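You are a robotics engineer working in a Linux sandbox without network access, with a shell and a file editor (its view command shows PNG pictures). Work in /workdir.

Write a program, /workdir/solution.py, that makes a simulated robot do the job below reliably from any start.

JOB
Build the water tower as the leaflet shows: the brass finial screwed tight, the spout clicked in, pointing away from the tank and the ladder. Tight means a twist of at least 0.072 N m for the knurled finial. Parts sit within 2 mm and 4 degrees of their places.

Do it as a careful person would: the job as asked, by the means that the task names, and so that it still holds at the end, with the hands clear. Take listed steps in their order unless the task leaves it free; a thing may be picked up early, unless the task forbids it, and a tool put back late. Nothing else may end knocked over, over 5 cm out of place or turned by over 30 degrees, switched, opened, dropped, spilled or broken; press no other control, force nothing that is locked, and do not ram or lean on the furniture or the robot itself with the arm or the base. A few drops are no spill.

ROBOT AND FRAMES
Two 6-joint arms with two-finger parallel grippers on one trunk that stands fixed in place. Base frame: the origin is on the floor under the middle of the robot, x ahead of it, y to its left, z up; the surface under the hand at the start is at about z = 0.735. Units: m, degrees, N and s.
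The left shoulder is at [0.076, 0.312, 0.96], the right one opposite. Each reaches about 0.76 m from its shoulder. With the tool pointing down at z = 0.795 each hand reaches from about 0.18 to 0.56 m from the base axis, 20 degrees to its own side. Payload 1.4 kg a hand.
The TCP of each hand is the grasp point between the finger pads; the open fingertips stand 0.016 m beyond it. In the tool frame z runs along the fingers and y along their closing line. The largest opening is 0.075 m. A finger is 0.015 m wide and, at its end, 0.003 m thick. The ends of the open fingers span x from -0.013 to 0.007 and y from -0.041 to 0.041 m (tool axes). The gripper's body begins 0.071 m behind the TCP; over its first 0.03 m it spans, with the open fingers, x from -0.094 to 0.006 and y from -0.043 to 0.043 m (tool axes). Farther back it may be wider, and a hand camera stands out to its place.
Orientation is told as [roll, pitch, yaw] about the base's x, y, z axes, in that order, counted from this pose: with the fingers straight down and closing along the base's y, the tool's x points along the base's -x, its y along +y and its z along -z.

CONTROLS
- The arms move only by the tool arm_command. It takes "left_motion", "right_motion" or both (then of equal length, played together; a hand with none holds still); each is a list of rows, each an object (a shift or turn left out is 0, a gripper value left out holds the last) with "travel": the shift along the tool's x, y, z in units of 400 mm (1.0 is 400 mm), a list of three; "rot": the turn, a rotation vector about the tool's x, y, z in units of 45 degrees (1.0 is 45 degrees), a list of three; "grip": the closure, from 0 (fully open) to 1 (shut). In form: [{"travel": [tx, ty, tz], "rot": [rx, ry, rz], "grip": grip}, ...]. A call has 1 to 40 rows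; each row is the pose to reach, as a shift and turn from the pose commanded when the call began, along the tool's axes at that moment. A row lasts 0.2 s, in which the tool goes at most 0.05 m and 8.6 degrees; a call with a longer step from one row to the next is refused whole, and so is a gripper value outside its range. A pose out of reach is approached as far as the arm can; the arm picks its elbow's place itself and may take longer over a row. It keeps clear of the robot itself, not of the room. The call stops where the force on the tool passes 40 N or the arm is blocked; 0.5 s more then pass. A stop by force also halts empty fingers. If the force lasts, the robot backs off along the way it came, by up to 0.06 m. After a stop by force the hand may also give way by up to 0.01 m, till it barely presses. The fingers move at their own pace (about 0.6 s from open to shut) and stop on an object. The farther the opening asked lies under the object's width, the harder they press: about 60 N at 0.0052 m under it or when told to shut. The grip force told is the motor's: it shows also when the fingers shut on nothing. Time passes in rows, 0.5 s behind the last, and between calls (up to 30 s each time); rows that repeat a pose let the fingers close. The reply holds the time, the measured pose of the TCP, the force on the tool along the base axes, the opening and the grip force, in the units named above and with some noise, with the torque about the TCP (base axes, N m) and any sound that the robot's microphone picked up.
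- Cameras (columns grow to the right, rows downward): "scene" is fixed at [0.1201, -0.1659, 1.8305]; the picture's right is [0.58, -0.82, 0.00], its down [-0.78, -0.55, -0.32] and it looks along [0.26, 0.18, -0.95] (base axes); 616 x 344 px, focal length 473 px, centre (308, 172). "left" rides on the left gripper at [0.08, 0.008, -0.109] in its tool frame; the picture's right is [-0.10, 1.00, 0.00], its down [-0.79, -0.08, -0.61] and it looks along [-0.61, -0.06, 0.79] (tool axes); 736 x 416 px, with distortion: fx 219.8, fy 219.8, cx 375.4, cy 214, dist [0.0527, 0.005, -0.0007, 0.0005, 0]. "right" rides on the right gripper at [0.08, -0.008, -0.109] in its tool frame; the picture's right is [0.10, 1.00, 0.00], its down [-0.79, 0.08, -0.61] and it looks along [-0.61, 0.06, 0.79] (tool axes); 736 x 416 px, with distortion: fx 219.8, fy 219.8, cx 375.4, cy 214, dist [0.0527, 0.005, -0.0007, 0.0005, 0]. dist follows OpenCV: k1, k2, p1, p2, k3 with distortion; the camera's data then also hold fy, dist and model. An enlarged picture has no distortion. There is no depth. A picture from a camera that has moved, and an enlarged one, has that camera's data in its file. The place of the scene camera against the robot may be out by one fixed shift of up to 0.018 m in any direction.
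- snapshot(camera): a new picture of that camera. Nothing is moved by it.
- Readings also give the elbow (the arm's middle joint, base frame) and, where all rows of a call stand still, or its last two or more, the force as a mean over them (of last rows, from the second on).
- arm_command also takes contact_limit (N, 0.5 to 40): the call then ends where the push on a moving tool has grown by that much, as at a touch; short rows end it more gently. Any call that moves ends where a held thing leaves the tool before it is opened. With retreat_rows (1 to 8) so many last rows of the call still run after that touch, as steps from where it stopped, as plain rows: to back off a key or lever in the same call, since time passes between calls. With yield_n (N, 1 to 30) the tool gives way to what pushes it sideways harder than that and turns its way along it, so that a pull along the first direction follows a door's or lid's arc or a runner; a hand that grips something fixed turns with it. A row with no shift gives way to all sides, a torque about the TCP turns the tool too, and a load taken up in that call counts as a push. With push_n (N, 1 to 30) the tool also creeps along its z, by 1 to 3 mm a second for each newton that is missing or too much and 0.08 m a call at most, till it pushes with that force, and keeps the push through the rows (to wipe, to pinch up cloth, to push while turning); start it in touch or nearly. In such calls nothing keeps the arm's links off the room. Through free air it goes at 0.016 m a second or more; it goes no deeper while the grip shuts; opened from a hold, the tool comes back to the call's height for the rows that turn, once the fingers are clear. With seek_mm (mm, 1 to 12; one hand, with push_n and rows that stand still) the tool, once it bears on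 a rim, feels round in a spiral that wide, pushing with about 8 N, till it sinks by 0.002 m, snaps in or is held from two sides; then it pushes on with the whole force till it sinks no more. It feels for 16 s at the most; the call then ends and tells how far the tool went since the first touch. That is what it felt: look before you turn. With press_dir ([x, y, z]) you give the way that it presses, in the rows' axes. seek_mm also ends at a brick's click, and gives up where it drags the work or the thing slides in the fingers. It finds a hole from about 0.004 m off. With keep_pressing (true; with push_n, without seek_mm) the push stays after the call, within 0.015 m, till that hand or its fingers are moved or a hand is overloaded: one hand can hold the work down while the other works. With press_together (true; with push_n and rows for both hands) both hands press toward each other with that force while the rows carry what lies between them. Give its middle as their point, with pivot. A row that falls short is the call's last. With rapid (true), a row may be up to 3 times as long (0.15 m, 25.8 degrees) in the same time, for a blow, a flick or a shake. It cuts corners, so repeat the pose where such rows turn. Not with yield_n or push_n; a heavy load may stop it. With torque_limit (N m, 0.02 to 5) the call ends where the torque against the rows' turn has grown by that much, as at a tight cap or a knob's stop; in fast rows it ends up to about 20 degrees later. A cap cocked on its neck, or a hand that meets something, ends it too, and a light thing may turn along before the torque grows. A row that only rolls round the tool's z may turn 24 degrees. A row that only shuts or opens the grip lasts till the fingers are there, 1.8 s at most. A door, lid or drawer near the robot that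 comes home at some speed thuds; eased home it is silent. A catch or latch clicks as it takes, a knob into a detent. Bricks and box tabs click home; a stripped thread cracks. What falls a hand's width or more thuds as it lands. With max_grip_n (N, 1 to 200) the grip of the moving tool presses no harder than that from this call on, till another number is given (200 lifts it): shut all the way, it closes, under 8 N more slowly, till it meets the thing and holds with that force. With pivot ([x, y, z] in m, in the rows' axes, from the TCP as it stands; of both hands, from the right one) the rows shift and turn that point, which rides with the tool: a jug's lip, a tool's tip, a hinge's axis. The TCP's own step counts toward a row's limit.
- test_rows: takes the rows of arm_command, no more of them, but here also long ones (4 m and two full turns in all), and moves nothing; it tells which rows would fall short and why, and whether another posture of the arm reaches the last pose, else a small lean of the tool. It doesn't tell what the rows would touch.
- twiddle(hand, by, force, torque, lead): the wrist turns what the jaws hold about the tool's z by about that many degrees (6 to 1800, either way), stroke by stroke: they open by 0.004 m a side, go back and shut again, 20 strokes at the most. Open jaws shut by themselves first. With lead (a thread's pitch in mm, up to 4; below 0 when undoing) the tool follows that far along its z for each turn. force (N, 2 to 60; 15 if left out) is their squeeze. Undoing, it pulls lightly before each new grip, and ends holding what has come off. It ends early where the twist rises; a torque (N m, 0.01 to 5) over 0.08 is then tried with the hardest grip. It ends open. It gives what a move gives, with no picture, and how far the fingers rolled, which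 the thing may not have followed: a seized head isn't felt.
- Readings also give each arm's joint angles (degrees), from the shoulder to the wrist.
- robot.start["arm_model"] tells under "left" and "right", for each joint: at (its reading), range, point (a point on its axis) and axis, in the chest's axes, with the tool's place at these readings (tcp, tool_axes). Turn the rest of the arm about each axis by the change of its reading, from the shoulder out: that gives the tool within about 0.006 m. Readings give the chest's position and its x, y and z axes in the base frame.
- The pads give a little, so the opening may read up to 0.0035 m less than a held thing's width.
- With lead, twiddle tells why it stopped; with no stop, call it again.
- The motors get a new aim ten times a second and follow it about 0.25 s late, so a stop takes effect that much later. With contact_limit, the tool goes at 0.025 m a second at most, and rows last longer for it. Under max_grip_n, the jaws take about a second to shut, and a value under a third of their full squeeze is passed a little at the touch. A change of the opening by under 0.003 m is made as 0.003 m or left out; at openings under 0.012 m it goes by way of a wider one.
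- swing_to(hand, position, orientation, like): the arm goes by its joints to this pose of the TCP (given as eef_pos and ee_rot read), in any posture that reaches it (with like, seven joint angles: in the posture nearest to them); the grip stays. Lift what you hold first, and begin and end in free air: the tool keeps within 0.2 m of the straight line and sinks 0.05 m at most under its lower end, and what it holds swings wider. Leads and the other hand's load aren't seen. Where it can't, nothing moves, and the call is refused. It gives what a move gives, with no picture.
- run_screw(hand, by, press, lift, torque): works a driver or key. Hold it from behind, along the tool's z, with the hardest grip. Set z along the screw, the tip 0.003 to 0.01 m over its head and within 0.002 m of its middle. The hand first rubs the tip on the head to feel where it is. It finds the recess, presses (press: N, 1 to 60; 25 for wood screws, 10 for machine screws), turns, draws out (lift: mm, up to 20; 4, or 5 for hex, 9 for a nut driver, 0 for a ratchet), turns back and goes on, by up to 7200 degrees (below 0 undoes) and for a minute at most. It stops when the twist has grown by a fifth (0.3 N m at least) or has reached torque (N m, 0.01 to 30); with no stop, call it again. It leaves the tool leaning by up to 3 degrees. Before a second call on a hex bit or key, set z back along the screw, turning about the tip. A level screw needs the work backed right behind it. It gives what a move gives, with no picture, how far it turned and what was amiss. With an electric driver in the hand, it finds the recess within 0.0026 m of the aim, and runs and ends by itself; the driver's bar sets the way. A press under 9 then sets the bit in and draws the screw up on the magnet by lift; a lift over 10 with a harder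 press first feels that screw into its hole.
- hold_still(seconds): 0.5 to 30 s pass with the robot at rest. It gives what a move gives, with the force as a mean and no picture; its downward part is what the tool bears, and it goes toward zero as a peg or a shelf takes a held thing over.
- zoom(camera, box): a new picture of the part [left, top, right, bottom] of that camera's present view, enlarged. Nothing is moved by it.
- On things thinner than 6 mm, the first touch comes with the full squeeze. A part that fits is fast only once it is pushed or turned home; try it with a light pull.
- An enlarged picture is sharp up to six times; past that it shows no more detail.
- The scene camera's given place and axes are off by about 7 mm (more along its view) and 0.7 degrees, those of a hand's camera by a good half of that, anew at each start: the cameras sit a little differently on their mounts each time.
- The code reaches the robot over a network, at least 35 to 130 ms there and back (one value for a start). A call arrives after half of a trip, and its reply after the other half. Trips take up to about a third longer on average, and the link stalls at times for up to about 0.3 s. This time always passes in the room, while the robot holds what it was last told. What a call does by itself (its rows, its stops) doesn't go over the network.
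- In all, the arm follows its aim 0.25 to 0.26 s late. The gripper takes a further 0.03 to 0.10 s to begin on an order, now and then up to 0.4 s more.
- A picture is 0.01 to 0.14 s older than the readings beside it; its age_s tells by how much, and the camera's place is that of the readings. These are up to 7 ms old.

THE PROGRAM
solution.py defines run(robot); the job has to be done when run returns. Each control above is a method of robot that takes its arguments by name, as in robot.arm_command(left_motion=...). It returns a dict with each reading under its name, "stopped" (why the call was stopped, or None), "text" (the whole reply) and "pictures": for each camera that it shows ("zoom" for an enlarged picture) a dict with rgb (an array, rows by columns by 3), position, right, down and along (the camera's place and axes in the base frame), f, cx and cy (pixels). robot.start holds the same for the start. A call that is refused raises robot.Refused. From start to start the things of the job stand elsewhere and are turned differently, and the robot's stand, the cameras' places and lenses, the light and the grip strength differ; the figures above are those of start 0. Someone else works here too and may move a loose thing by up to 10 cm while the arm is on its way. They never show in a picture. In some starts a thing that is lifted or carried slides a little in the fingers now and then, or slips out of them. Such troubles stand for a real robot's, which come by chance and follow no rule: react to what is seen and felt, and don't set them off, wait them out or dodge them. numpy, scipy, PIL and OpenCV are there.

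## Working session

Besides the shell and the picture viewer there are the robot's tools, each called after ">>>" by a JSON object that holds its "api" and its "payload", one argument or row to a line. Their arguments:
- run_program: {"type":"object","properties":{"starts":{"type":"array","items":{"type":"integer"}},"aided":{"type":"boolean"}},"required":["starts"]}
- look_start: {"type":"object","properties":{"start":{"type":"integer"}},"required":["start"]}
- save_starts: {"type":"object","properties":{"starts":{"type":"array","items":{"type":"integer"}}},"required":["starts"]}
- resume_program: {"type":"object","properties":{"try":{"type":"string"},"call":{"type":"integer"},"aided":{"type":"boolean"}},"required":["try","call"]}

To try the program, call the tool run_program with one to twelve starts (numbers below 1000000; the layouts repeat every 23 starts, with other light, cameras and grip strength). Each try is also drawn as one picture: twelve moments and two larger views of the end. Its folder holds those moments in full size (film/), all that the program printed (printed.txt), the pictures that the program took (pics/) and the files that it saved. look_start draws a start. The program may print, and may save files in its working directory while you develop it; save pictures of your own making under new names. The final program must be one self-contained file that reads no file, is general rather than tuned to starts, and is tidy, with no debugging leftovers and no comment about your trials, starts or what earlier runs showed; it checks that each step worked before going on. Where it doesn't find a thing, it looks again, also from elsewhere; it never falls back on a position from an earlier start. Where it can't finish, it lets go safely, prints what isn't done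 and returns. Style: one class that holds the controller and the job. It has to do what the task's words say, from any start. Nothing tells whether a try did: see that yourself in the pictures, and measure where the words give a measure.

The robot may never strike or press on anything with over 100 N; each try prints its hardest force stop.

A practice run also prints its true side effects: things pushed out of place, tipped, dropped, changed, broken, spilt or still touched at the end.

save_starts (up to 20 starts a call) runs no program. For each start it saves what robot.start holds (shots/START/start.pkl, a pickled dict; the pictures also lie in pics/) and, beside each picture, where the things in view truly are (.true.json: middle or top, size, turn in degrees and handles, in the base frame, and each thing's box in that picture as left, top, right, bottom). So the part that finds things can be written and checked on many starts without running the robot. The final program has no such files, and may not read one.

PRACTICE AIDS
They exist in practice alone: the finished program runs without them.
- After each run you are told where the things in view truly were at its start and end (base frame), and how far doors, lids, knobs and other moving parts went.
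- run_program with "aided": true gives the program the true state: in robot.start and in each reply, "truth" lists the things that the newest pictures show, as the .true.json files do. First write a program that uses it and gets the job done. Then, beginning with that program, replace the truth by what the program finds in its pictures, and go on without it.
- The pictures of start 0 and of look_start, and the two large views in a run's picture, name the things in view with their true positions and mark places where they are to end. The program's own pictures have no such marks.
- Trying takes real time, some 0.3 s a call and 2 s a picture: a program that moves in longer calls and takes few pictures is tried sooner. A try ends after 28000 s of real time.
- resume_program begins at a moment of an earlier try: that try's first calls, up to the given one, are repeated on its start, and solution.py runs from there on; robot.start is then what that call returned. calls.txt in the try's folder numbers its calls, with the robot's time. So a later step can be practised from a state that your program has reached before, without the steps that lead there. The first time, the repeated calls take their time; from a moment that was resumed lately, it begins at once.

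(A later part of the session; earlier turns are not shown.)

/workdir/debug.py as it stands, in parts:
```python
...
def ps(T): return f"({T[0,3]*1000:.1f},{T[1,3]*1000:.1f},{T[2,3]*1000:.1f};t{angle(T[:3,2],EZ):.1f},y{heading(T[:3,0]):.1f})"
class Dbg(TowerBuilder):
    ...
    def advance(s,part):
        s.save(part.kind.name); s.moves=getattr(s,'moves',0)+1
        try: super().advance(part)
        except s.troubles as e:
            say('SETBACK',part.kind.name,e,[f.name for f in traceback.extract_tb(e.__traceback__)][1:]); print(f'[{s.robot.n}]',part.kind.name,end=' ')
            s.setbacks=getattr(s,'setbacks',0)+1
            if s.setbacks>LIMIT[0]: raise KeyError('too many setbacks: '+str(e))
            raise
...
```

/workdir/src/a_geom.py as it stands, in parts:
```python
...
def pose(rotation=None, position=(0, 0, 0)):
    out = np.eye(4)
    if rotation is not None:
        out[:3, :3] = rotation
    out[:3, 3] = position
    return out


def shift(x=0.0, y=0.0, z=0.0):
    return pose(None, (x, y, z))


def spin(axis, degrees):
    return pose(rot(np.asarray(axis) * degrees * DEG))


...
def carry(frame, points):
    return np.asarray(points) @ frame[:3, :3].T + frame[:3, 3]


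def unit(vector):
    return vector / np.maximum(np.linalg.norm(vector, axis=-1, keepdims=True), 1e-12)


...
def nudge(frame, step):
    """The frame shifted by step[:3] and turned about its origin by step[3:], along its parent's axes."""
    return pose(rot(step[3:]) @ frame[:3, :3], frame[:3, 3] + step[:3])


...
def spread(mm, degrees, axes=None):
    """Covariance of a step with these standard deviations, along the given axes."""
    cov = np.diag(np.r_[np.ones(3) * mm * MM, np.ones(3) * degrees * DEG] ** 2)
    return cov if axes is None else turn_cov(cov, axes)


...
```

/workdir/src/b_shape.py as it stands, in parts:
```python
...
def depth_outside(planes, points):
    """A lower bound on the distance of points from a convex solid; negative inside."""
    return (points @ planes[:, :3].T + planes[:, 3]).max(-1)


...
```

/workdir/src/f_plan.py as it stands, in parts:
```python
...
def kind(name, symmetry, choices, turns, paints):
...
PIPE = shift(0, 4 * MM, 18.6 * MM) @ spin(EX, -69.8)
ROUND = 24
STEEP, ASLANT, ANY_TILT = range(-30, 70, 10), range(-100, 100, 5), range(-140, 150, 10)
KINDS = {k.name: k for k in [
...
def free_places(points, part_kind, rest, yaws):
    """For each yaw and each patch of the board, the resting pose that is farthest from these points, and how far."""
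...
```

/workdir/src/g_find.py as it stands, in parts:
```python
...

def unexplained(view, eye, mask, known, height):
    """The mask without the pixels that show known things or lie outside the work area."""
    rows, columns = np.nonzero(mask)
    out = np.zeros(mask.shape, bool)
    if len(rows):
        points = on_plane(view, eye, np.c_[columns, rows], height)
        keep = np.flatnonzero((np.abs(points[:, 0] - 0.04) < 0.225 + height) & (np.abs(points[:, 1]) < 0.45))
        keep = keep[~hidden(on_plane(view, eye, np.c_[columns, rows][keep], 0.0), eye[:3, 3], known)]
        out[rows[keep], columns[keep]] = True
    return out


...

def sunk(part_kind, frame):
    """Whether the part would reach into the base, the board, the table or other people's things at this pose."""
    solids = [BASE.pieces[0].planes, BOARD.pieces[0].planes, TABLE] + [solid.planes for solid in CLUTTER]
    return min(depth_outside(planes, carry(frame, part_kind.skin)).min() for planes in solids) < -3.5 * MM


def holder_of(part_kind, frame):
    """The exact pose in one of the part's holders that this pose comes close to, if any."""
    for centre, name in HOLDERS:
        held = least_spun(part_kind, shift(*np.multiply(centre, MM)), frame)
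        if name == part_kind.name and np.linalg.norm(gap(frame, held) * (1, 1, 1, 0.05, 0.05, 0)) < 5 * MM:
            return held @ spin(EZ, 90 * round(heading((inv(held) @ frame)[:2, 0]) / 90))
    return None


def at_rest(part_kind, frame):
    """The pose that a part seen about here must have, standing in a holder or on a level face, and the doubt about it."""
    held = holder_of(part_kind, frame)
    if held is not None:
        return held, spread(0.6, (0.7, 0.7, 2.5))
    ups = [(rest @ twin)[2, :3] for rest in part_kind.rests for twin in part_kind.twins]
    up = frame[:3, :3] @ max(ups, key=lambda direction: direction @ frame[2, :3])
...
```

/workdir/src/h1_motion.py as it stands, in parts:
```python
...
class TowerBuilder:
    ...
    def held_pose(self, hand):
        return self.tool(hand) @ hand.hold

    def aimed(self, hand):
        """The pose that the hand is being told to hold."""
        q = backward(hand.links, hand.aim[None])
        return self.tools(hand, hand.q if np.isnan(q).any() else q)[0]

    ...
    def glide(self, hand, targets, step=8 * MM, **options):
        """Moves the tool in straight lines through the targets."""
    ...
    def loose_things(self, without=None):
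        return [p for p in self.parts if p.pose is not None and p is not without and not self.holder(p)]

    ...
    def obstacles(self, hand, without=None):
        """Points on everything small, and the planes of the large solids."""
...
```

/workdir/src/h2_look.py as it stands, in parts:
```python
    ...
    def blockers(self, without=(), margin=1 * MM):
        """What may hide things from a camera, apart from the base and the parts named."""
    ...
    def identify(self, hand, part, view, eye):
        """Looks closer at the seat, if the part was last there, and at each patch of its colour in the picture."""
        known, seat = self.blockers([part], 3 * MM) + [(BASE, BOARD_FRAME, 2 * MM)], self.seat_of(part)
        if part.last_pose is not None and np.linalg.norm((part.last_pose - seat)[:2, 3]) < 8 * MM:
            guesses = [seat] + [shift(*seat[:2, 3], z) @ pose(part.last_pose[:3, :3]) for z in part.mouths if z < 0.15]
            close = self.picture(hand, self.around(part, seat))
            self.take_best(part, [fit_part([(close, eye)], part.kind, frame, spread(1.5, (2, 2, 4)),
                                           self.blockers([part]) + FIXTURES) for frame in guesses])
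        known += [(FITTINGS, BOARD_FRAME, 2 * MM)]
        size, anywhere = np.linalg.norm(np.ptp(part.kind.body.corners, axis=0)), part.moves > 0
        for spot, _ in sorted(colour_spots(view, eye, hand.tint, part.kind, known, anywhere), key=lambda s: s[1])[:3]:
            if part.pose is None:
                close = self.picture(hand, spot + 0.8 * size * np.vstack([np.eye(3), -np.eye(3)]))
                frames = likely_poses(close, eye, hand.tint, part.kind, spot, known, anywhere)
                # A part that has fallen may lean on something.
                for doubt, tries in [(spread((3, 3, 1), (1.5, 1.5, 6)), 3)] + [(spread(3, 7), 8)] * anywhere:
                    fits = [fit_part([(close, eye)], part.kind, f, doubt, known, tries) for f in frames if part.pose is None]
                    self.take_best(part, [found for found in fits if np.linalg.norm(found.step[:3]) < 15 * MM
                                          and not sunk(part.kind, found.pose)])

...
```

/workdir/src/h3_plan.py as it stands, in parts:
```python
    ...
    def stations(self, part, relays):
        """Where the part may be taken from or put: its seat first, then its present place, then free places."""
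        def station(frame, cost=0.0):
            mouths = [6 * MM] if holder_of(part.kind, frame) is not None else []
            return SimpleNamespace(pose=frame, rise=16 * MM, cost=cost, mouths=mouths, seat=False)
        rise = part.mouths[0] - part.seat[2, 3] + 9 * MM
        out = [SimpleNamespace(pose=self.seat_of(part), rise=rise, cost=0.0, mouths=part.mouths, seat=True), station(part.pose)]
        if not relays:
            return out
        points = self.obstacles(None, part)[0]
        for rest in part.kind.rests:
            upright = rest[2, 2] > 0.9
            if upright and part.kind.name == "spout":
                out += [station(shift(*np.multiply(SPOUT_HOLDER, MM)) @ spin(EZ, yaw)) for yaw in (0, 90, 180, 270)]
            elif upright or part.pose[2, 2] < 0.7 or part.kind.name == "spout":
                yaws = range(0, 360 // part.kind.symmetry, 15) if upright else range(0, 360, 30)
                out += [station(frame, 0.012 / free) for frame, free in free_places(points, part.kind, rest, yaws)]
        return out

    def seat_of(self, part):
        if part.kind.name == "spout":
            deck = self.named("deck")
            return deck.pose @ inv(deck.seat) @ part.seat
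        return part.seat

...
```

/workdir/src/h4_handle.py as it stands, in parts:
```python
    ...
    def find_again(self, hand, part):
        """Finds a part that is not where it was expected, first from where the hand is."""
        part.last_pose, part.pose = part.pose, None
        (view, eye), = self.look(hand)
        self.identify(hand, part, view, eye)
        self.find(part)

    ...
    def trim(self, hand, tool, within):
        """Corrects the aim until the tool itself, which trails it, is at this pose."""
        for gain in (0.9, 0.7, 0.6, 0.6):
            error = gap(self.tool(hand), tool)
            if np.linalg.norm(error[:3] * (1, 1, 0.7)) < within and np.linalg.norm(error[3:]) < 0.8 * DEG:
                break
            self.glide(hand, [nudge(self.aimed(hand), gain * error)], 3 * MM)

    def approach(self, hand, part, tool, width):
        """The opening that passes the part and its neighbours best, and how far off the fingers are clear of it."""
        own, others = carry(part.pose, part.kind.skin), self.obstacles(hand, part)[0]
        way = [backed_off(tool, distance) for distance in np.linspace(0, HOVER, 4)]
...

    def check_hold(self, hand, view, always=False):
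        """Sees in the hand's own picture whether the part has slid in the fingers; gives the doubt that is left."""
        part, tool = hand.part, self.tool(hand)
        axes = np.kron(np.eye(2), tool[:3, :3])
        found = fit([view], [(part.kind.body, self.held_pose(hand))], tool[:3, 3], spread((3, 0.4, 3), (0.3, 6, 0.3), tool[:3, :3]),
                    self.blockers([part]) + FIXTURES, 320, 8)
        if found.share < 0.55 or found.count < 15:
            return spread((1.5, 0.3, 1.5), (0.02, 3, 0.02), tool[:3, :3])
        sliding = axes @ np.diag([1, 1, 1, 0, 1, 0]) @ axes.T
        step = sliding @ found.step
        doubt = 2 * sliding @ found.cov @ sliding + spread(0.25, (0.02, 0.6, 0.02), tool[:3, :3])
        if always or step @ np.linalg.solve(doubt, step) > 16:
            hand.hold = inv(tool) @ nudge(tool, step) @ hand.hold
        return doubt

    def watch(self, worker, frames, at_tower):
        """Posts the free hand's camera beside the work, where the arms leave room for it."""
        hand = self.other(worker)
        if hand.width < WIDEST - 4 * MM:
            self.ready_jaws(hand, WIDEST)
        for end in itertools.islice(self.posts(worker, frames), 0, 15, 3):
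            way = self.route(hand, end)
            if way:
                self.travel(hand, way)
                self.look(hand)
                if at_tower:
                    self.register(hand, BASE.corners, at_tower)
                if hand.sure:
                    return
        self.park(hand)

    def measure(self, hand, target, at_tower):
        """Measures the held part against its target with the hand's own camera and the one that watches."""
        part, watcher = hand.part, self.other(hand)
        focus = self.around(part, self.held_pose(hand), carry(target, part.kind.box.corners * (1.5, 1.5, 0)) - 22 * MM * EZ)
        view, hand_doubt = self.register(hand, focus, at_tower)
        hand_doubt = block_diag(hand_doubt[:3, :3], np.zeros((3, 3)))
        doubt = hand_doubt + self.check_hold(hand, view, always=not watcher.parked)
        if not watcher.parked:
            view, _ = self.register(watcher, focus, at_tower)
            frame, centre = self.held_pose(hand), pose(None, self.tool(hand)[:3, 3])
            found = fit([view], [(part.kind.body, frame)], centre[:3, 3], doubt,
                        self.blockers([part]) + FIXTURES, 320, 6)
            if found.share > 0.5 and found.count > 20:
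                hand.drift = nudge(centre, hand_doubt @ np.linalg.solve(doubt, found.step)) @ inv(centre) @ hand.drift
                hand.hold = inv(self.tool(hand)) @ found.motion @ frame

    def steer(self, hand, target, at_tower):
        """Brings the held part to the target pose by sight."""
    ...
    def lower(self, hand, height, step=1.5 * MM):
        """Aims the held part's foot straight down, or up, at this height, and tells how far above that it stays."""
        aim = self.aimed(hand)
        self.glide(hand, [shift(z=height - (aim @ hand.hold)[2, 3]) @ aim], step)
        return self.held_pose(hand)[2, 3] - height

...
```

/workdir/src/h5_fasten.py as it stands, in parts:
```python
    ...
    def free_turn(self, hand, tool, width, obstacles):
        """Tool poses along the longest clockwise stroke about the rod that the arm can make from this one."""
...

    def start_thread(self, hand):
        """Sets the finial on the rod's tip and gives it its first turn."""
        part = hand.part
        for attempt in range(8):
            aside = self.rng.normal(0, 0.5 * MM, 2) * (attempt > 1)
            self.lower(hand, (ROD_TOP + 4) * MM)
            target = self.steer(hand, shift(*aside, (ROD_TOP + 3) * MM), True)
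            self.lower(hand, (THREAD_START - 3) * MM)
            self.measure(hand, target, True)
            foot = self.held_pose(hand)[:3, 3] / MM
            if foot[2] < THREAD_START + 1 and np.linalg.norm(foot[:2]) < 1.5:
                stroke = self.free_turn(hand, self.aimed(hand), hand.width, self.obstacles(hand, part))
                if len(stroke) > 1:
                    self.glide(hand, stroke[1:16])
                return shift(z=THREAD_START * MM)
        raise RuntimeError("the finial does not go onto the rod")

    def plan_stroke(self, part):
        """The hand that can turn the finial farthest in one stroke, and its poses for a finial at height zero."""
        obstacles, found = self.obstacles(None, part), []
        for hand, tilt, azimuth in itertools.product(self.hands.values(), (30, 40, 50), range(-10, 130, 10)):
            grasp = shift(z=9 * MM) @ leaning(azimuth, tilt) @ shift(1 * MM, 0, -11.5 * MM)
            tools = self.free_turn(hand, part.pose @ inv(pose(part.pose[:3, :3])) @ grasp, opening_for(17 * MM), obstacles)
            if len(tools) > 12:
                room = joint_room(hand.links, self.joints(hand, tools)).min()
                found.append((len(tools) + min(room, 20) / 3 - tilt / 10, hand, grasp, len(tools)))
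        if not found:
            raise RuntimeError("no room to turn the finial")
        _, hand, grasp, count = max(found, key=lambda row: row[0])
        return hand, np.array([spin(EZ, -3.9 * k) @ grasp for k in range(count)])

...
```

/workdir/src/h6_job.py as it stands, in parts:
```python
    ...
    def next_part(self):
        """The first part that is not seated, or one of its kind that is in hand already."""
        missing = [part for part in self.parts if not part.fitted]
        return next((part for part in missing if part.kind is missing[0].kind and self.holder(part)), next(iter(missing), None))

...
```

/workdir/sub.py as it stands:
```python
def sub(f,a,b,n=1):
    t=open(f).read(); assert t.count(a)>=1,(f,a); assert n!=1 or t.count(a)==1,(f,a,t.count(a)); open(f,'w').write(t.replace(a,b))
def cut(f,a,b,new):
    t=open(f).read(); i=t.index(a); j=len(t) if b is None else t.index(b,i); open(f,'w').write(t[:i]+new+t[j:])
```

```bash
cd /workdir && grep -c "JIGGLE True" runs/029_*/log.txt | tr '\n' ' '; echo; grep -c "JIGGLE False" runs/029_*/log.txt| tr '\n' ' '; echo; for d in runs/029_*; do echo $d $(grep -h ":[0-9]*m/" $d/printed.txt); done; cat src/h5_nudge.py; cat drv.py; ls runs/029_start40/states | tail -22 | tr '\n' ' '
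```

```text
runs/029_start24/log.txt:0 runs/029_start27/log.txt:2 runs/029_start29/log.txt:1 runs/029_start30/log.txt:1 runs/029_start33/log.txt:1 runs/029_start36/log.txt:1 runs/029_start37/log.txt:0 runs/029_start38/log.txt:0 runs/029_start40/log.txt:1 runs/029_start41/log.txt:1 
runs/029_start24/log.txt:1 runs/029_start27/log.txt:1 runs/029_start29/log.txt:1 runs/029_start30/log.txt:4 runs/029_start33/log.txt:0 runs/029_start36/log.txt:1 runs/029_start37/log.txt:0 runs/029_start38/log.txt:5 runs/029_start40/log.txt:0 runs/029_start41/log.txt:1 
runs/029_start24 shaft:2m/2t@137 leg:2m/1t@176 leg:2m/1t@217 leg:2m/2t@272 leg:2m/3t@353 deck:2m/0t@421 tank:2m/0t@467 roof:2m/0t@508 finial:4m/0t@731 ladder:2m/1t@776 spout:11m/26t@1213
runs/029_start27 shaft:2m/1t@124 leg:2m/1t@166 leg:2m/1t@216 leg:2m/3t@285 leg:2m/1t@323 deck:2m/0t@411 tank:3m/0t@461 roof:2m/0t@503 finial:3m/0t@673 ladder:8m/2t@786
runs/029_start29 shaft:2m/1t@133 leg:2m/1t@171 leg:2m/1t@218 leg:2m/1t@255 leg:2m/2t@313 deck:2m/0t@380 tank:2m/0t@429 roof:2m/0t@468 finial:3m/0t@638 ladder:2m/3t@702 spout:7m/6t@865
runs/029_start30 shaft:2m/1t@115 leg:2m/1t@157 leg:2m/1t@207 leg:2m/3t@262 leg:2m/4t@333 deck:2m/0t@416 tank:2m/0t@469 roof:2m/0t@528 finial:3m/0t@698 ladder:8m/0t@728
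runs/029_start33 shaft:3m/1t@118 leg:2m/1t@156 leg:2m/11t@321 leg:2m/3t@393 leg:2m/1t@443 deck:2m/0t@502 tank:2m/0t@555 roof:2m/0t@601 finial:4m/0t@770 ladder:4m/3t@861 spout:4m/3t@963
runs/029_start36 shaft:2m/1t@108 leg:3m/14t@311 leg:4m/1t@386 leg:2m/3t@453 leg:2m/1t@497 deck:5m/0t@602 tank:2m/0t@653 roof:2m/0t@690 finial:5m/0t@881 ladder:2m/4t@965 spout:6m/2t@1090
runs/029_start37 shaft:4m/1t@139 leg:2m/1t@182 leg:3m/1t@230 leg:2m/3t@286 leg:2m/1t@326 deck:2m/0t@383 tank:2m/0t@438 roof:2m/0t@481 finial:4m/0t@680 ladder:2m/3t@742 spout:6m/6t@898
runs/029_start38 shaft:2m/1t@127 leg:2m/7t@251 leg:2m/1t@295 leg:2m/1t@335 leg:2m/2t@390 deck:2m/0t@503 tank:2m/0t@548 roof:2m/0t@589 finial:3m/0t@805 ladder:2m/1t@845 spout:6m/2t@957
runs/029_start40 shaft:2m/2t@125 leg:2m/4t@203 leg:2m/1t@246 leg:2m/1t@297 leg:2m/2t@351 deck:2m/0t@413 tank:2m/0t@466 roof:2m/0t@507 finial:8m/0t@1105 ladder:2m/1t@1151 spout:4m/2t@1231
runs/029_start41 shaft:2m/1t@132 leg:2m/1t@176 leg:4m/2t@261 leg:2m/1t@308 leg:2m/2t@356 deck:2m/0t@421 tank:2m/0t@474 roof:2m/0t@519 finial:3m/0t@700 ladder:2m/2t@753 spout:4m/2t@837
    # ------------------------------------------------------------ putting things right

    def pinches(self, part, way, obstacles):
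        """Ways to catch any bit of the part between the fingers and drag it this far: cost, hand, tool pose, opening."""
        own = carry(part.pose, part.kind.skin)
        low, high, middle = own[:, 2].min(), own[:, 2].max(), own.mean(0)
        turns = [leaning(azimuth, tilt) for azimuth in range(0, 360, 15) for tilt in (0, 15, 30, 45)]
        turns = [shift(*-min(carry(turn, FINGERTIPS), key=lambda tip: tip[2])) @ turn for turn in turns]
        spots = own[self.rng.choice(len(own), 40), :2] + self.rng.normal(0, 3 * MM, (40, 2))
        tools = np.array([shift(*spot, self.rng.uniform(low + 1.5 * MM, max(low + 2 * MM, high - 7 * MM))) @ turn
                          for spot in spots for turn in turns])
        solids = {opening * MM: hand_solid(opening * MM) for opening in (16, 26, 40, 72)}
        for hand in self.hands.values():
            for tool in tools[joint_room(hand.links, self.joints(hand, tools)) > 4]:
                opening = next((w for w, solid in solids.items() if point_clearance(solid, tool, own) > 1.5 * MM), None)
                caught = own[np.abs((own - tool[:3, 3]) @ tool[:3, 1]) < (opening or 0) / 2]
                if len(caught) and bite(caught, tool) > 3:
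                    end = shift(*way, 2 * MM) @ tool
                    q = self.joints(hand, [tool, backed_off(tool, 15 * MM), backed_off(tool, HOVER), end, backed_off(end, HOVER)])
                    room = joint_room(hand.links, q).min()
                    clear = min(self.clearances(hand, solids[opening], q, obstacles)) if room > 4 else 0.0
                    if clear > 1 * MM:
                        yield (np.exp(-room / 8) + 3 * np.exp(-clear / (2 * MM)) + 3 * np.exp(-bite(caught, tool) / 3)
                               + 20 * (opening + np.linalg.norm((tool[:3, 3] - middle)[:2]))), hand, tool, opening

    def dislodge(self, part):
        """Catches a part that cannot be grasped where it lies as best it can, and drags it toward more room."""
        obstacles, own = self.obstacles(None, part), carry(part.pose, part.kind.skin)[:, :2]
        near = KDTree(obstacles[0][:, :2])

        def merit(way):
            rooms = [near.query(own + share * way)[0].min() for share in np.linspace(0, 1, 7)]
            outside = np.abs(own.mean(0) + way + (0.04, 0)) - (0.08, 0.32)
            return min(rooms[-1], 40 * MM) + 3 * min(rooms) - np.maximum(outside, 0).sum() + self.rng.normal(0, 3 * MM)

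        ways = [length * MM * np.array([np.cos(t), np.sin(t)]) for length in (20, 45) for t in np.arange(24) * 15 * DEG]
        for way in sorted(ways, key=merit, reverse=True)[:9:4]:
            best = min(self.pinches(part, way, obstacles), key=lambda pinch: pinch[0], default=None)
            if best:
                break
        else:
            raise RuntimeError(f"the fingers find no room round the {part.kind.name}")
        _, hand, tool, opening = best
        hand.span, middle = opening - 7 * MM, carry(part.pose, part.kind.body.middle)
        self.ready_jaws(hand, opening)
        self.go(hand, backed_off(tool, HOVER))
        if self.refit(part, self.look(hand, self.around(part, part.pose))[-1:], spread(2, 3)):
            tool = shift(*(carry(part.pose, part.kind.body.middle) - middle)[:2]) @ tool
            for distance in (12 * MM, 0):
                self.glide(hand, [backed_off(tool, distance)], 5 * MM)
                self.trim(hand, backed_off(tool, distance), 1 * MM)
            self.set_jaws(hand, 0.0, 15.0)
            self.glide(hand, [shift(z=2 * MM) @ tool, shift(*way, 2 * MM) @ tool], 3 * MM)
            self.set_jaws(hand, opening)
            self.glide(hand, [backed_off(self.tool(hand), HOVER)], 5 * MM)
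            part.pose = shift(*way) @ part.pose
        self.find_again(hand, part)
        if np.linalg.norm(middle[:2]) < 150 * MM:
            self.review()

    def shove(self, start, end, top, obstacles):
        """Pushes a thing of this height with the closed fingertips, from 'start' to 'end', if a hand has room for that."""
        way, options = unit(end - start), []
        for hand, azimuth, tilt in itertools.product([h for h in self.hands.values() if not h.part],
                                                     range(0, 360, 15), (0, 15, 30, 45)):
            tips = carry(leaning(azimuth, tilt), FINGERTIPS)
            lower, low = (tips[tips[:, 2] - tips[:, 2].min() < top - start[2] - below * MM] for below in (4, 1))
            lead = np.r_[low[:, :2].mean(0), tips[:, 2].min()] + way * ((low - low.mean(0)) @ way).max()
            first, last = (shift(*(point - lead)) @ leaning(azimuth, tilt) for point in (start, end))
            tools = [backed_off(first, HOVER), shift(z=12 * MM) @ first, first, last,
                     shift(*(12 * MM * EZ - 9 * MM * way)) @ last, backed_off(last, HOVER)]
            q = self.joints(hand, tools)
            room = joint_room(hand.links, q).min()
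            clear = min(self.clearances(hand, hand_solid(0), q, obstacles)) if room > 4 else 0.0
            if clear > 0.3 * MM:
                overhang = (low @ way).max() - (lower @ way).max()
                options.append((np.exp(-room / 8) + 3 * np.exp(-clear / (2 * MM)) + overhang / (1.5 * MM), hand, tools))
        if options:
            _, hand, tools = min(options, key=lambda option: option[0])
            self.ready_jaws(hand, 0.0)
            self.go(hand, tools[0])
            self.look(hand)
            self.glide(hand, tools[1:2])
            self.trim(hand, tools[1], 0.8 * MM)
            lowered = shift(z=-12 * MM) @ self.aimed(hand)
            self.glide(hand, [lowered] + [shift(*(end - start)) @ lowered] * 2, 2 * MM)
            self.glide(hand, tools[4:], 4 * MM)
        return bool(options)

    def see_base(self):
        """Measures where the base stands on the board, and gives the pictures of the tower."""
        hands = sorted((hand for hand in self.hands.values() if not hand.part), key=lambda hand: hand.parked)
        fitted = [part for part in self.parts if part.fitted]
        for (turn, tilt), hand in itertools.product(((0, 25), (-40, 30), (40, 15)), hands):
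            if self.face(hand, 30 * MM * EZ, turn, tilt, 0.3, 0.2):
                views = self.look(hand, carry(self.base, BASE.corners * (1.4, 1.3, 1)))[-1:]
                found = fit(views, [(BASE, self.base)] + [(p.kind.body, p.pose) for p in fitted], self.base[:3, 3],
                            spread((8, 8, 2), (2, 2, 5)), self.blockers(fitted), tries=30)
                if found.share > 0.6:
                    self.move_base(found.motion @ self.base)
                    return views
        self.alarmed, self.poorest = False, self.poorest - 0.15
        raise RuntimeError("the tower's base is not to be seen")

    def move_base(self, frame):
        for part in self.parts:
            if part.fitted:
                part.pose = frame @ inv(self.base) @ part.pose
        self.base = frame

    def push_base(self):
        """Pushes the base toward its place, a little past it as the arm gives way, where that does most good."""
        gyration = 47 * MM
        wanted = gap(self.base, BOARD_FRAME)[[0, 1, 5]] * (1, 1, gyration)
        pushes = []
        for (normal, along, half, length), sign, share in itertools.product(((EX, EY, 48, 75), (EY, EX, 75, 48)), (-1, 1),
                                                                           (-0.8, -0.4, 0, 0.4, 0.8)):
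            point = carry(self.base, (along * share * length - sign * normal * half + 14 * EZ) * MM)
            way = unit(self.base[:3, :3] @ normal * (sign, sign, 0))
            effect = np.r_[way[:2], np.cross(point - self.base[:3, 3], way)[2] / gyration]
            pushes.append((wanted @ unit(effect), point, way, wanted @ effect))
        points, walls = self.obstacles(None)
        points = points[depth_outside(moved(BASE.pieces[0], self.base).planes, points) > 1 * MM]
        pushes.sort(key=lambda push: -push[0])
        for gain, point, way, distance in pushes:
            start = np.r_[point[:2], 7 * MM] - 6 * MM * way
            end = start + (distance + 10 * MM) * way
            if gain > 0.4 * pushes[0][0] and self.shove(start, end, max(point[2], 14 * MM), (points, walls)):
                return
        for hand in self.hands.values():
            if hand.part:
                return self.put_back(hand)
        raise RuntimeError("the fingers find no room to push the base")

    def review(self):
        """Looks the tower over: puts its base back if it has left the stops, and finds parts that have come out."""
        alarmed, self.alarmed = self.alarmed, True
        for pushes in range(9):
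            views = self.see_base()
            error = gap(self.base, BOARD_FRAME)
            if np.linalg.norm(error[:2]) < 2.2 * MM and abs(error[2]) < 2.6 * MM and np.linalg.norm(error[3:]) < 2 * DEG:
                break
            self.push_base()
        else:
            raise RuntimeError("the base does not go back between its stops")
        free = ("ladder",) if self.named("deck").fitted else ("leg",)
        lost = [part for part in self.parts if part.fitted and part.kind.name in free and 0 < fit_part(
            views, part.kind, part.pose, spread(0.6, 1), self.blockers([part]) + FIXTURES).share < 0.55]
        self.move_base(BOARD_FRAME)
        self.alarmed, self.poorest = False, self.poorest - 0.15 * (alarmed and not pushes and not lost)
        for part in lost:
            part.fitted, part.last_pose, part.pose = False, part.seat, None
        for part in lost:
            self.find(part)
import sys; sys.path.insert(0,'/workdir')
from debug import *
def run(robot): drive(robot)
0355_deck.pkl 0368_deck.pkl 0413_tank.pkl 0428_tank.pkl 0466_roof.pkl 0480_roof.pkl 0507_finial.pkl 0519_finial.pkl 0533_finial.pkl 0624_finial.pkl 0706_finial.pkl 0796_finial.pkl 0887_finial.pkl 0961_finial.pkl 1105_ladder.pkl 1120_ladder.pkl 1151_spout.pkl 1168_spout.pkl 1189_spout.pkl 1203_spout.pkl 1235_built.pkl 1236_end.pkl 
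```

```bash
cd /workdir && awk -F'[][]' '$2>=715' runs/029_start30/log.txt | cut -c1-170 | grep -v "fit register" | tail -32; tail -12 runs/029_start30/printed.txt | cut -c1-400
```

```text
[725] release r n4 lag [ 1.6  1.4 -2.   0.2  0.2  0.5] F [-0.4 -1.3 -1.3] w21.2 tcp [ -14.8 -222.    72.9]
[726]   fit refit 0.27/319 [-0.4 -2.  12.5  2.8 -2.2  2.7] sd [0.4 0.4 0.2 0.6 0.6 0.9]
[727]   fit look 1.00/64 [ 0.1  0.4 -0.3  0.1  0.   0.1] sd [0.8 0.8 0.6 0.1 0.1 0.1]
[728]   fit identify 0.72/140 [-4.1  0.6 -3.3 -2.4  6.8  3.8] sd [2.7 1.4 0.4 0.7 0.7 4.6]
[728]   fit identify 0.72/141 [-5.1 -1.9 -3.2  0.3  5.8 -2.5] sd [2.5 1.2 0.4 0.7 0.6 4.4]
[728]   fit identify 0.71/141 [-4.4 -0.1 -3.3 -0.   6.  -0.3] sd [2.6 1.5 0.4 0.7 0.6 4.5]
[728]   fit identify 0.65/132 [-7.3 -2.2 -5.1 -1.7  5.3  4.1] sd [2.6 1.5 0.4 0.5 0.7 3.1]
[728]   fit identify 0.73/138 [-7.2 -1.2 -5.3 -2.8  7.3  3.7] sd [2.6 1.2 0.4 0.7 0.6 4.5]
[728] PLAN none ladder
[728] PLAN none ladder
[728] DISLODGE (563.7,-446.3,2.2;t93.1,y162.4)
[728] SETBACK ladder the fingers find no room round the ladder ['advance', 'dislodge', 'dislodge']
[728] PLAN none ladder
[728] PLAN none ladder
[728] DISLODGE (563.7,-446.3,2.2;t93.1,y162.4)
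[728] SETBACK ladder the fingers find no room round the ladder ['advance', 'dislodge', 'dislodge']
[728] PLAN none ladder
[728] PLAN none ladder
[728] DISLODGE (563.7,-446.3,2.2;t93.1,y162.4)
[728] SETBACK ladder the fingers find no room round the ladder ['advance', 'dislodge', 'dislodge']
[728] PLAN none ladder
[728] PLAN none ladder
[728] DISLODGE (563.7,-446.3,2.2;t93.1,y162.4)
[728] SETBACK ladder the fingers find no room round the ladder ['advance', 'dislodge', 'dislodge']
[728] PLAN none ladder
[728] PLAN none ladder
[728] DISLODGE (563.7,-446.3,2.2;t93.1,y162.4)
[728] SETBACK ladder the fingers find no room round the ladder ['advance', 'dislodge', 'dislodge']
[728] PLAN none ladder
[728] PLAN none ladder
[728] DISLODGE (563.7,-446.3,2.2;t93.1,y162.4)
[728] SETBACK ladder the fingers find no room round the ladder ['advance', 'dislodge', 'dislodge']
    setbacks = 0 if self.attempt(self.advance, part) else setbacks + 1
                    ~~~~~~~~~~~~^^^^^^^^^^^^^^^^^^^^
  File "<all>", line 2224, in attempt
    action(*args)
    ~~~~~~^^^^^^^
  File "/workdir/debug.py", line 75, in advance
    if s.setbacks>LIMIT[0]: raise KeyError('too many setbacks: '+str(e))
                            ^^^^^^^^^^^^^^^^^^^^^^^^^^^^^^^^^^^^^^^^^^^^
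KeyError: 'too many setbacks: the fingers find no room round the ladder'
shaft:2m/1t@115 leg:2m/1t@157 leg:2m/1t@207 leg:2m/3t@262 leg:2m/4t@333 deck:2m/0t@416 tank:2m/0t@469 roof:2m/0t@528 finial:3m/0t@698 ladder:8m/0t@728
end calls 728 pics 230 clock 1246.1 O [ 0.423 -0.018  0.744]
shaft*(-0.2,0.1,7.6;t0.1,y-89.7) leg*(20.9,23.1,8.0;t0.1,y-89.7) leg*(20.8,-22.8,8.0;t0.1,y90.6) leg*(-20.8,23.3,8.0;t0.1,y0.0) leg*(-20.8,-22.7,8.0;t0.2,y0.2) deck*(0.4,0.2,70.0;t0.1,y-0.1) tank*(-0.7,-0.6,79.1;t0.4,y-0.0) roof*(-0.9,0.0,129.0;t0.1,y89.9) finial*(0.0,0.0,148.2;t0.0,y0.0) ladder(563.7,-446.3,2.2;t93.1,y162.4) spout(-131.2,373.5,8.7;t90.7,y-77.1)
```

```bash
cd /workdir && cat > e1.py <<'E'
from sub import *
f='src/h4_handle.py'
sub(f,'''        """Corrects the aim until the tool itself, which trails it, is at this pose."""''',
'''        """Corrects the aim until the tool itself, which trails it, is at this pose or proves to be held back."""''')
sub(f,'''            self.glide(hand, [nudge(self.aimed(hand), gain * error)], 3 * MM)
''','''            self.glide(hand, [nudge(self.aimed(hand), gain * error)], 3 * MM)
            if np.linalg.norm(gap(self.tool(hand), self.aimed(hand))[:3] * (1, 1, 0.7)) > 5.5 * MM:
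                self.glide(hand, [self.tool(hand)])
                break
''')
cut(f,'    def check_hold(','    def watch(','''    def slides(self, hand):
        """The five ways in which the held part can move in the fingers, as steps about the tool per mm or degree."""
        part_kind, tool, frame = hand.part.kind, self.tool(hand), self.held_pose(hand)
        closing, none = tool[:3, 1], np.zeros(3)
        across = unit(np.cross(closing, carry(frame, part_kind.body.middle) - (tool @ hand.mount)[:3, 3]))
        limb = frame @ ROUND_LIMBS.get((part_kind.name, round(hand.span / MM, 1)), np.zeros((4, 4)))
        shifts = [np.r_[way, none] * MM for way in (across, closing, np.cross(across, closing))]
        turns = [np.r_[none, closing], np.r_[np.cross(limb[:3, 3] - tool[:3, 3], limb[:3, 2]), limb[:3, 2]]]
        return np.array(shifts + [turn * DEG for turn in turns]).T

    def check_hold(self, hand, view):
        """Sees in the hand's own picture whether the part has slid in the fingers; gives the doubt that is left."""
        part, tool, slides = hand.part, self.tool(hand), self.slides(hand)
        share, step = -1.0, np.zeros(6)
        for sizes, tries in SLIDES:
            if share < 0.88:
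                ways = slides * sizes
                found = fit([view], [(part.kind.body, self.held_pose(hand))], tool[:3, 3], ways @ ways.T + spread(0.2, 0.3),
                            self.blockers([part]) + FIXTURES, 320, tries)
                if found.share > share + 0.1 and found.count >= 15:
                    share, step = found.share, ways @ np.linalg.lstsq(ways, found.step, rcond=None)[0]
        step *= share > 0.55
        hand.hold = inv(tool) @ nudge(tool, step) @ hand.hold
        ways = slides * ((0.4, 0.35, 1, 1.8, 3) if share > 0.55 else (1.5, 0.35, 1.5, 3, 5))
        return ways @ ways.T + np.outer(step, step) + spread(0.05, 0.02)

''')
sub(f,"self.check_hold(hand, view, always=not watcher.parked)","self.check_hold(hand, view)")
f='src/h1_motion.py'
sub(f,'''GAZE = ''','''# How far a held part is looked for, first near, then farther, and in how many tries: across the camera's line of sight,
# along the closing line and along the line of sight (mm), about the closing line and about a round limb (degrees).
SLIDES = [((0.3, 0.35, 0, 0, 2), 1), ((3, 0.35, 0, 0, 8), 4), ((3, 0.35, 3, 6, 8), 8)]
GAZE = ''')
f='src/f_plan.py'
sub(f,'''ROUND = 24
''','''ROUND_LIMBS = {("spout", 3.9): np.eye(4), ("spout", 5.2): PIPE}
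ROUND = 24
''')
f='src/g_find.py'
sub(f,'''def unexplained(''','''def in_work_area(points, margin):
    return (np.abs(points[..., 0] - 0.04) < 0.225 + margin) & (np.abs(points[..., 1]) < 0.45 + margin)


def unexplained(''')
sub(f,"np.flatnonzero((np.abs(points[:, 0] - 0.04) < 0.225 + height) & (np.abs(points[:, 1]) < 0.45))","np.flatnonzero(in_work_area(points, height))")
cut(f,'def sunk(','def holder_of(','''def plausible(part_kind, frame):
    """Whether this pose is in the work area and keeps the part out of the base, the board and the table."""
    solids, points = [BASE.pieces[0].planes, BOARD.pieces[0].planes, TABLE], carry(frame, part_kind.skin)
    return in_work_area(points.mean(0), 20 * MM) and min(depth_outside(planes, points).min() for planes in solids) > -3.5 * MM


''')
sub('src/h2_look.py','and not sunk(part.kind, found.pose)','and plausible(part.kind, found.pose)')
sub('src/h5_nudge.py','''        else:
            raise RuntimeError(f"the fingers find no room round''','''        else:
            part.last_pose, part.pose = part.pose, None
            raise RuntimeError(f"the fingers find no room round''')
f='src/h3_plan.py'
cut(f,'''        for rest in part.kind.rests:''','    def seat_of','''        for centre, name in HOLDERS:
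            home = shift(*np.multiply(centre, MM))
            if name == part.kind.name and all(np.linalg.norm((p.pose - home)[:2, 3]) > 15 * MM for p in self.loose_things(part)):
                out += [station(home @ spin(EZ, yaw)) for yaw in ((0, 90, 180, 270) if name == "spout" else (0,))]
        for rest in part.kind.rests:
            upright = rest[2, 2] > 0.9
            if (not upright) if part.kind.name == "spout" else upright or part.pose[2, 2] < 0.7:
                yaws = range(0, 360 // part.kind.symmetry, 15) if upright else range(0, 360, 30)
                risk = 1.5 * (upright and part.kind.name in ("leg", "ladder"))
                out += [station(frame, risk + 0.012 / free) for frame, free in free_places(points, part.kind, rest, yaws)]
        return out

''')
f='src/h5_fasten.py'
cut(f,'    def start_thread','    def plan_stroke','''    def on_thread(self, hand, target):
        """Whether the held finial is seen to have come down round the rod's tip."""
        self.measure(hand, target, True)
        foot = self.held_pose(hand)[:3, 3] / MM
        return foot[2] < THREAD_START + 1 and np.linalg.norm(foot[:2]) < 2

    def stir(self, hand):
        """Rubs the held finial round on the rod's tip in growing circles, until it drops."""
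        aim, height = self.aimed(hand), self.held_pose(hand)[2, 3]
        for radius in (1.5 * MM, 2.2 * MM, 2.9 * MM):
            self.glide(hand, [shift(radius * np.cos(t), radius * np.sin(t)) @ aim for t in np.linspace(0, 2 * np.pi, 15)])
            if self.held_pose(hand)[2, 3] < height - 1.3 * MM:
                break
        self.glide(hand, [aim])

    def start_thread(self, hand):
        """Sets the finial on the rod's tip and gives it its first turn."""
        for attempt in range(8):
            aside = self.rng.normal(0, 0.8 * MM, 2) * (attempt > 1)
            self.lower(hand, (ROD_TOP + 4) * MM)
            target = self.steer(hand, shift(*aside, (ROD_TOP + 3) * MM), True)
            self.lower(hand, (THREAD_START - 3) * MM)
            if not self.on_thread(hand, target):
                self.stir(hand)
                if not self.on_thread(hand, target):
                    continue
            stroke = self.free_turn(hand, self.aimed(hand), hand.width, self.obstacles(hand, hand.part))
            if len(stroke) > 1:
                self.glide(hand, stroke[1:16])
            return shift(z=THREAD_START * MM)
        raise RuntimeError("the finial does not go onto the rod")

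''')
E
python3 e1.py && cat dev.py && grep -n "sunk(" src/*.py *.py | grep -v has_sunk
cat > x_fin.py <<'E'
import sys; sys.path.insert(0,'/workdir')
from debug import *
class X(Dbg):
    def on_thread(s,hand,target):
        z=s.held_pose(hand); r=super().on_thread(hand,target); print(s.robot.n,'on_thread',r,ps(z),ps(s.held_pose(hand))); 
        if s.stirred and r: s.wins+=1; r=False; s.stirred=False; return r
        s.stirred=False
        return False
    def stir(s,hand):
        s.stirred=True; super().stir(hand)
def run(robot):
    b=X(robot); b.wins=0; b.stirred=False
    for k in range(1):
        try: b.advance(b.next_part())
        except RuntimeError as e: print(e)
E
cp x_fin.py solution.py; rm -f resume/*; cp runs/029_start40/states/0533_finial.pkl resume/
```

```text
import glob, pickle, sys, os, time, json
from build import source
import linecache
_S=source(); linecache.cache['<all>']=(len(_S),None,_S.splitlines(True),'<all>'); exec(compile(_S,'<all>','exec'),globals())
from mont import mont
np.set_printoptions(precision=3,suppress=True,linewidth=170)
def draw(view,eye,things,blockers=(),scale=1,col=(0,255,0),im=None,crop=None,gamma=0.75):
    if im is None:
        im=(255*(np.clip(view.image[...,::-1],0,255)/255)**gamma).astype(np.uint8)
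        im=cv2.resize(im,None,fx=scale,fy=scale,interpolation=cv2.INTER_CUBIC)
    e=outline(view,eye,things,blockers,limit=1500,spacing=5/scale)
    for u in e.pixels:
        c=(u+0.5)*scale-0.5
        if scale>1: cv2.circle(im,(int(round(c[0]*16)),int(round(c[1]*16))),12,col,-1,cv2.LINE_AA,4)
        else: im[int(round(c[1])),int(round(c[0]))]=col
    if crop is not None and len(e.pixels):
        lo=np.maximum((e.pixels.min(0)-crop)*scale,0).astype(int); hi=((e.pixels.max(0)+crop)*scale).astype(int)
        im=im[lo[1]:hi[1],lo[0]:hi[0]]
    return im
def fitcam(views,eye,things,cov,blockers=(),**kw):
    f=fit([(v,eye) for v in views],things,eye[:3,3],cov,blockers,**kw)
    return inv(f.motion)@eye,f
def ortho(view,eye,frame,xr,yr,res,grid=10,gamma=0.7):
    "rectified picture of plane z=0 of frame; mm"
    xs=np.arange(xr[0],xr[1],res);ys=np.arange(yr[0],yr[1],res)
    X,Y=np.meshgrid(xs,ys); P=np.stack([X,Y,0*X],-1)*MM
    im=sample(view.image,project(view,carry(inv(eye)@frame,P)))
    im=(255*(np.clip(im[...,::-1],0,255)/255)**gamma).astype(np.uint8).copy()
    o=im.copy()
    for g in range(int(np.ceil(xr[0]/grid))*grid,int(xr[1]),grid):
        c=int(round((g-xr[0])/res)); cv2.line(o,(c,0),(c,len(ys)),(255,255,255),1); cv2.putText(im,str(g),(c+1,10),0,0.33,(0,0,255),1)
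    for g in range(int(np.ceil(yr[0]/grid))*grid,int(yr[1]),grid):
        c=int(round((g-yr[0])/res)); cv2.line(o,(0,c),(len(xs),c),(255,255,255),1); cv2.putText(im,str(g),(1,c-1),0,0.33,(0,0,255),1)
    return cv2.addWeighted(im,0.72,o,0.28,0)
from scipy.spatial import cKDTree
def bundle(build,par,free,views,eyes,covs=None,iters=5,blockers=None,verbose=True,share=None):
    """build(par)->things. views: list of lists of pictures sharing an eye. Fits params and the eyes."""
    par=dict(par); eyes=[e.copy() for e in eyes]; eyes0=[e.copy() for e in eyes]
    for it in range(iters):
        TH=build(par); ALT=[build({**par,k:par[k]+0.05}) for k in free]
        n=len(free); N=n+6*len(eyes); H=np.eye(N)*1e-6; g=np.zeros(N); H[:n,:n]+=np.eye(n)*0.5; ss=[]
        for j,(vs,eye) in enumerate(zip(views,eyes)):
            bl=blockers(j,eye) if blockers else ()
            for v in vs:
                th,alt=(TH[v.key],[a[v.key] for a in ALT]) if isinstance(TH,dict) else (TH,ALT)
                e=outline(v,eye,th,bl,limit=900,spacing=2)
                if len(e.points)<5: continue
                w,s=edge_candidates(v,e,8)
                wd=max(0.8,3*0.6**it)
                lk=s*np.exp(-0.5*(w/wd)**2); k=lk.argmax(1); r=w[np.arange(len(k)),k]; wt=lk.max(1)
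                Jm=np.zeros((len(r),N)); Jm[:,n+6*j:n+6*j+6]=-edge_rates(v,eye,e,eye[:3,3])[:,:6]
                P0=np.vstack([carry(f,b.points) for b,f in th]); idx=cKDTree(P0).query(e.points)[1]
                for a,t2 in enumerate(alt):
                    P1=np.vstack([carry(f,b.points) for b,f in t2])
                    if len(P1)==len(P0): Q=P1[idx]
                    else:
                        T0=np.vstack([b.tangents@f[:3,:3].T for b,f in th])[idx]; T1=np.vstack([b.tangents@f[:3,:3].T for b,f in t2])
                        i2=cKDTree(np.c_[P1,np.abs(T1)*0.005]).query(np.c_[e.points,np.abs(T0)*0.005])[1]; Q=P1[i2]
                        d=Q-e.points; Q=Q-T0*(d*T0).sum(1)[:,None]
                    Jm[:,a]=((project(v,carry(inv(eye),Q))-e.pixels)*e.normals).sum(1)/0.05
                H+=Jm.T@(Jm*wt[:,None]); g+=Jm.T@(wt*r); ss.append((round(float((wt>0.25).mean()),2),round(float(np.sqrt((wt*r*r).sum()/wt.sum())),2)))
            c=spread(8,3) if covs is None else covs[j]
            sl=slice(n+6*j,n+6*j+6); K=np.linalg.inv(c); H[sl,sl]+=K; g[sl]+=K@gap(eye,eyes0[j])
        d=np.linalg.solve(H,g); C=np.linalg.inv(H)
        for a,k in enumerate(free): par[k]+=d[a]
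        eyes=[nudge(e,d[n+6*j:n+6*j+6]) for j,e in enumerate(eyes)]
    if verbose:
        print(' '.join(f'{k}={par[k]:.2f}({np.sqrt(C[a,a]):.2f})' for a,k in enumerate(free))); print(ss)
    return par,eyes
U6=np.array([MM,MM,MM,DEG,DEG,DEG])
NAMES={'boarded pipe shaft':'shaft','timber leg':'leg','plank deck':'deck','stave tank':'tank','conical roof':'roof','ladder':'ladder','knurled finial':'finial','filler spout':'spout'}
def truth_of(i):
    t={}
    for c in ('scene','left','right'):
        for th in json.load(open(f'/workdir/shots/{i}/pics/000_{c}.true.json'))['things']:
            if th['name'] in NAMES: t[(NAMES[th['name']],tuple(th['centre']))]=th
    lad=[c for (n,c) in t if n=='ladder'][0]
    O=np.array([lad[0]+0.055,lad[1]-0.3,0.744])
    return O,[(n,np.array(c)-O,th['yaw'],th['tilt']) for (n,c),th in t.items()]
e1.py:56:cut(f,'def sunk(','def holder_of(','''def plausible(part_kind, frame):
e1.py:63:sub('src/h2_look.py','and not sunk(part.kind, found.pose)','and plausible(part.kind, found.pose)')
```

>>> {"api": "resume_program", "payload": {
  "try": "029_start40",
  "call": 533
}}

```text
start 40: the program ran to its end; ended at 936 s after 162 calls; force stops 0; side effects: tower finial is still touched; picture: runs/030_start40/film.png
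truly, at the start (base frame, m): boarded pipe shaft middle [0.504, -0.171, 0.775], turned 148.0 degrees; timber leg middle [0.54, 0.22, 0.778], turned -90.0 degrees; timber leg middle [0.54, 0.175, 0.778], turned -90.0 degrees; timber leg middle [0.54, 0.13, 0.778], turned -90.0 degrees; timber leg middle [0.54, 0.085, 0.778], turned -90.0 degrees; plank deck middle [0.411, -0.298, 0.751], turned -157.0 degrees; stave tank middle [0.545, -0.337, 0.769], turned -26.0 degrees; conical roof middle [0.574, -0.43, 0.754], turned 116.0 degrees; ladder middle [0.46, 0.23, 0.79], turned -90.0 degrees; knurled finial middle [0.442, -0.43, 0.751], turned 138.0 degrees; filler spout middle [0.615, 0.063, 0.75], turned -145.0 degrees; tower base middle [0.515, -0.07, 0.822], turned -90.0 degrees; blue project board middle [0.61, -0.07, 0.742], turned -90.0 degrees; blue lead middle [0.64, 0.471, 0.737]; water tower leaflet middle [0.767, -0.07, 0.877], turned -90.0 degrees
truly, at the end (base frame, m): boarded pipe shaft middle [0.515, -0.07, 0.783], turned 90.0 degrees; timber leg middle [0.494, -0.093, 0.786], turned 0.0 degrees; timber leg middle [0.494, -0.047, 0.786], turned -91.0 degrees; timber leg middle [0.536, -0.047, 0.786], turned 180.0 degrees; plank deck middle [0.516, -0.07, 0.821], turned -90.0 degrees; stave tank middle [0.515, -0.07, 0.848], turned 21.0 degrees; conical roof middle [0.515, -0.07, 0.883], turned 161.0 degrees; ladder middle [0.46, 0.23, 0.79], turned -90.0 degrees; knurled finial middle [0.515, -0.062, 0.907], turned -113.0 degrees; filler spout middle [0.615, 0.063, 0.75], turned -146.0 degrees; tower base middle [0.515, -0.071, 0.822], turned -90.0 degrees; blue project board middle [0.61, -0.07, 0.742], turned -90.0 degrees; water tower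 leaflet middle [0.767, -0.07, 0.877], turned -90.0 degrees
562 on_thread False (0.0,1.1,153.9;t0.2,y-90.3) (0.6,-0.0,155.1;t0.5,y-90.3)
566 on_thread True (0.4,0.0,153.4;t0.3,y-90.2) (-0.5,-1.1,153.0;t0.1,y-90.4)
588 on_thread False (0.9,1.8,154.9;t0.9,y-90.3) (1.5,-0.4,155.7;t1.2,y-90.2)
594 on_thread False (1.6,0.2,156.5;t2.1,y-89.9) (1.3,1.1,155.8;t2.1,y-90.0)
601 on_thread False (1.1,-0.7,154.7;t0.2,y-90.1) (1.5,-0.4,155.6;t0.2,y-90.1)
607 on_thread False (2.1,1.0,155.6;t0.7,y-89.9) (2.3,0.3,155.6;t0.8,y-90.0)
615 on_thread False (1.1,0.1,154.5;t0.3,y-90.1) (1.1,-0.1,155.6;t0.1,y-90.1)
621 on_thread False (2.7,0.8,156.1;t1.0,y-90.1) (3.0,0.7,155.7;t1.4,y-90.1)
632 on_thread False (-0.8,-0.4,154.4;t0.4,y-90.2) (-0.7,-0.5,155.4;t0.5,y-90.3)
638 on_thread False (0.0,-0.5,156.4;t1.2,y-90.0) (0.4,-1.6,155.4;t1.4,y-90.2)
652 on_thread False (0.5,1.3,154.3;t0.5,y-90.4) (0.5,1.4,154.9;t0.4,y-90.4)
658 on_thread False (-0.2,1.7,151.7;t0.6,y-90.3) (-1.1,4.9,150.2;t0.7,y-89.8)
669 on_thread True (-0.9,-0.2,154.9;t0.4,y-90.1) (-1.4,-1.4,154.3;t0.5,y-90.1)
675 on_thread False (0.9,-0.8,155.1;t1.5,y-89.9) (2.0,-2.3,154.5;t1.8,y-90.1)
689 on_thread False (-0.1,2.0,152.9;t1.1,y-90.4) (-0.1,3.0,154.3;t1.5,y-90.4)
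695 on_thread False (-0.1,2.0,151.1;t0.8,y-90.3) (-0.5,3.9,149.5;t1.0,y-89.9)
[695] finial the finial does not go onto the rod
```

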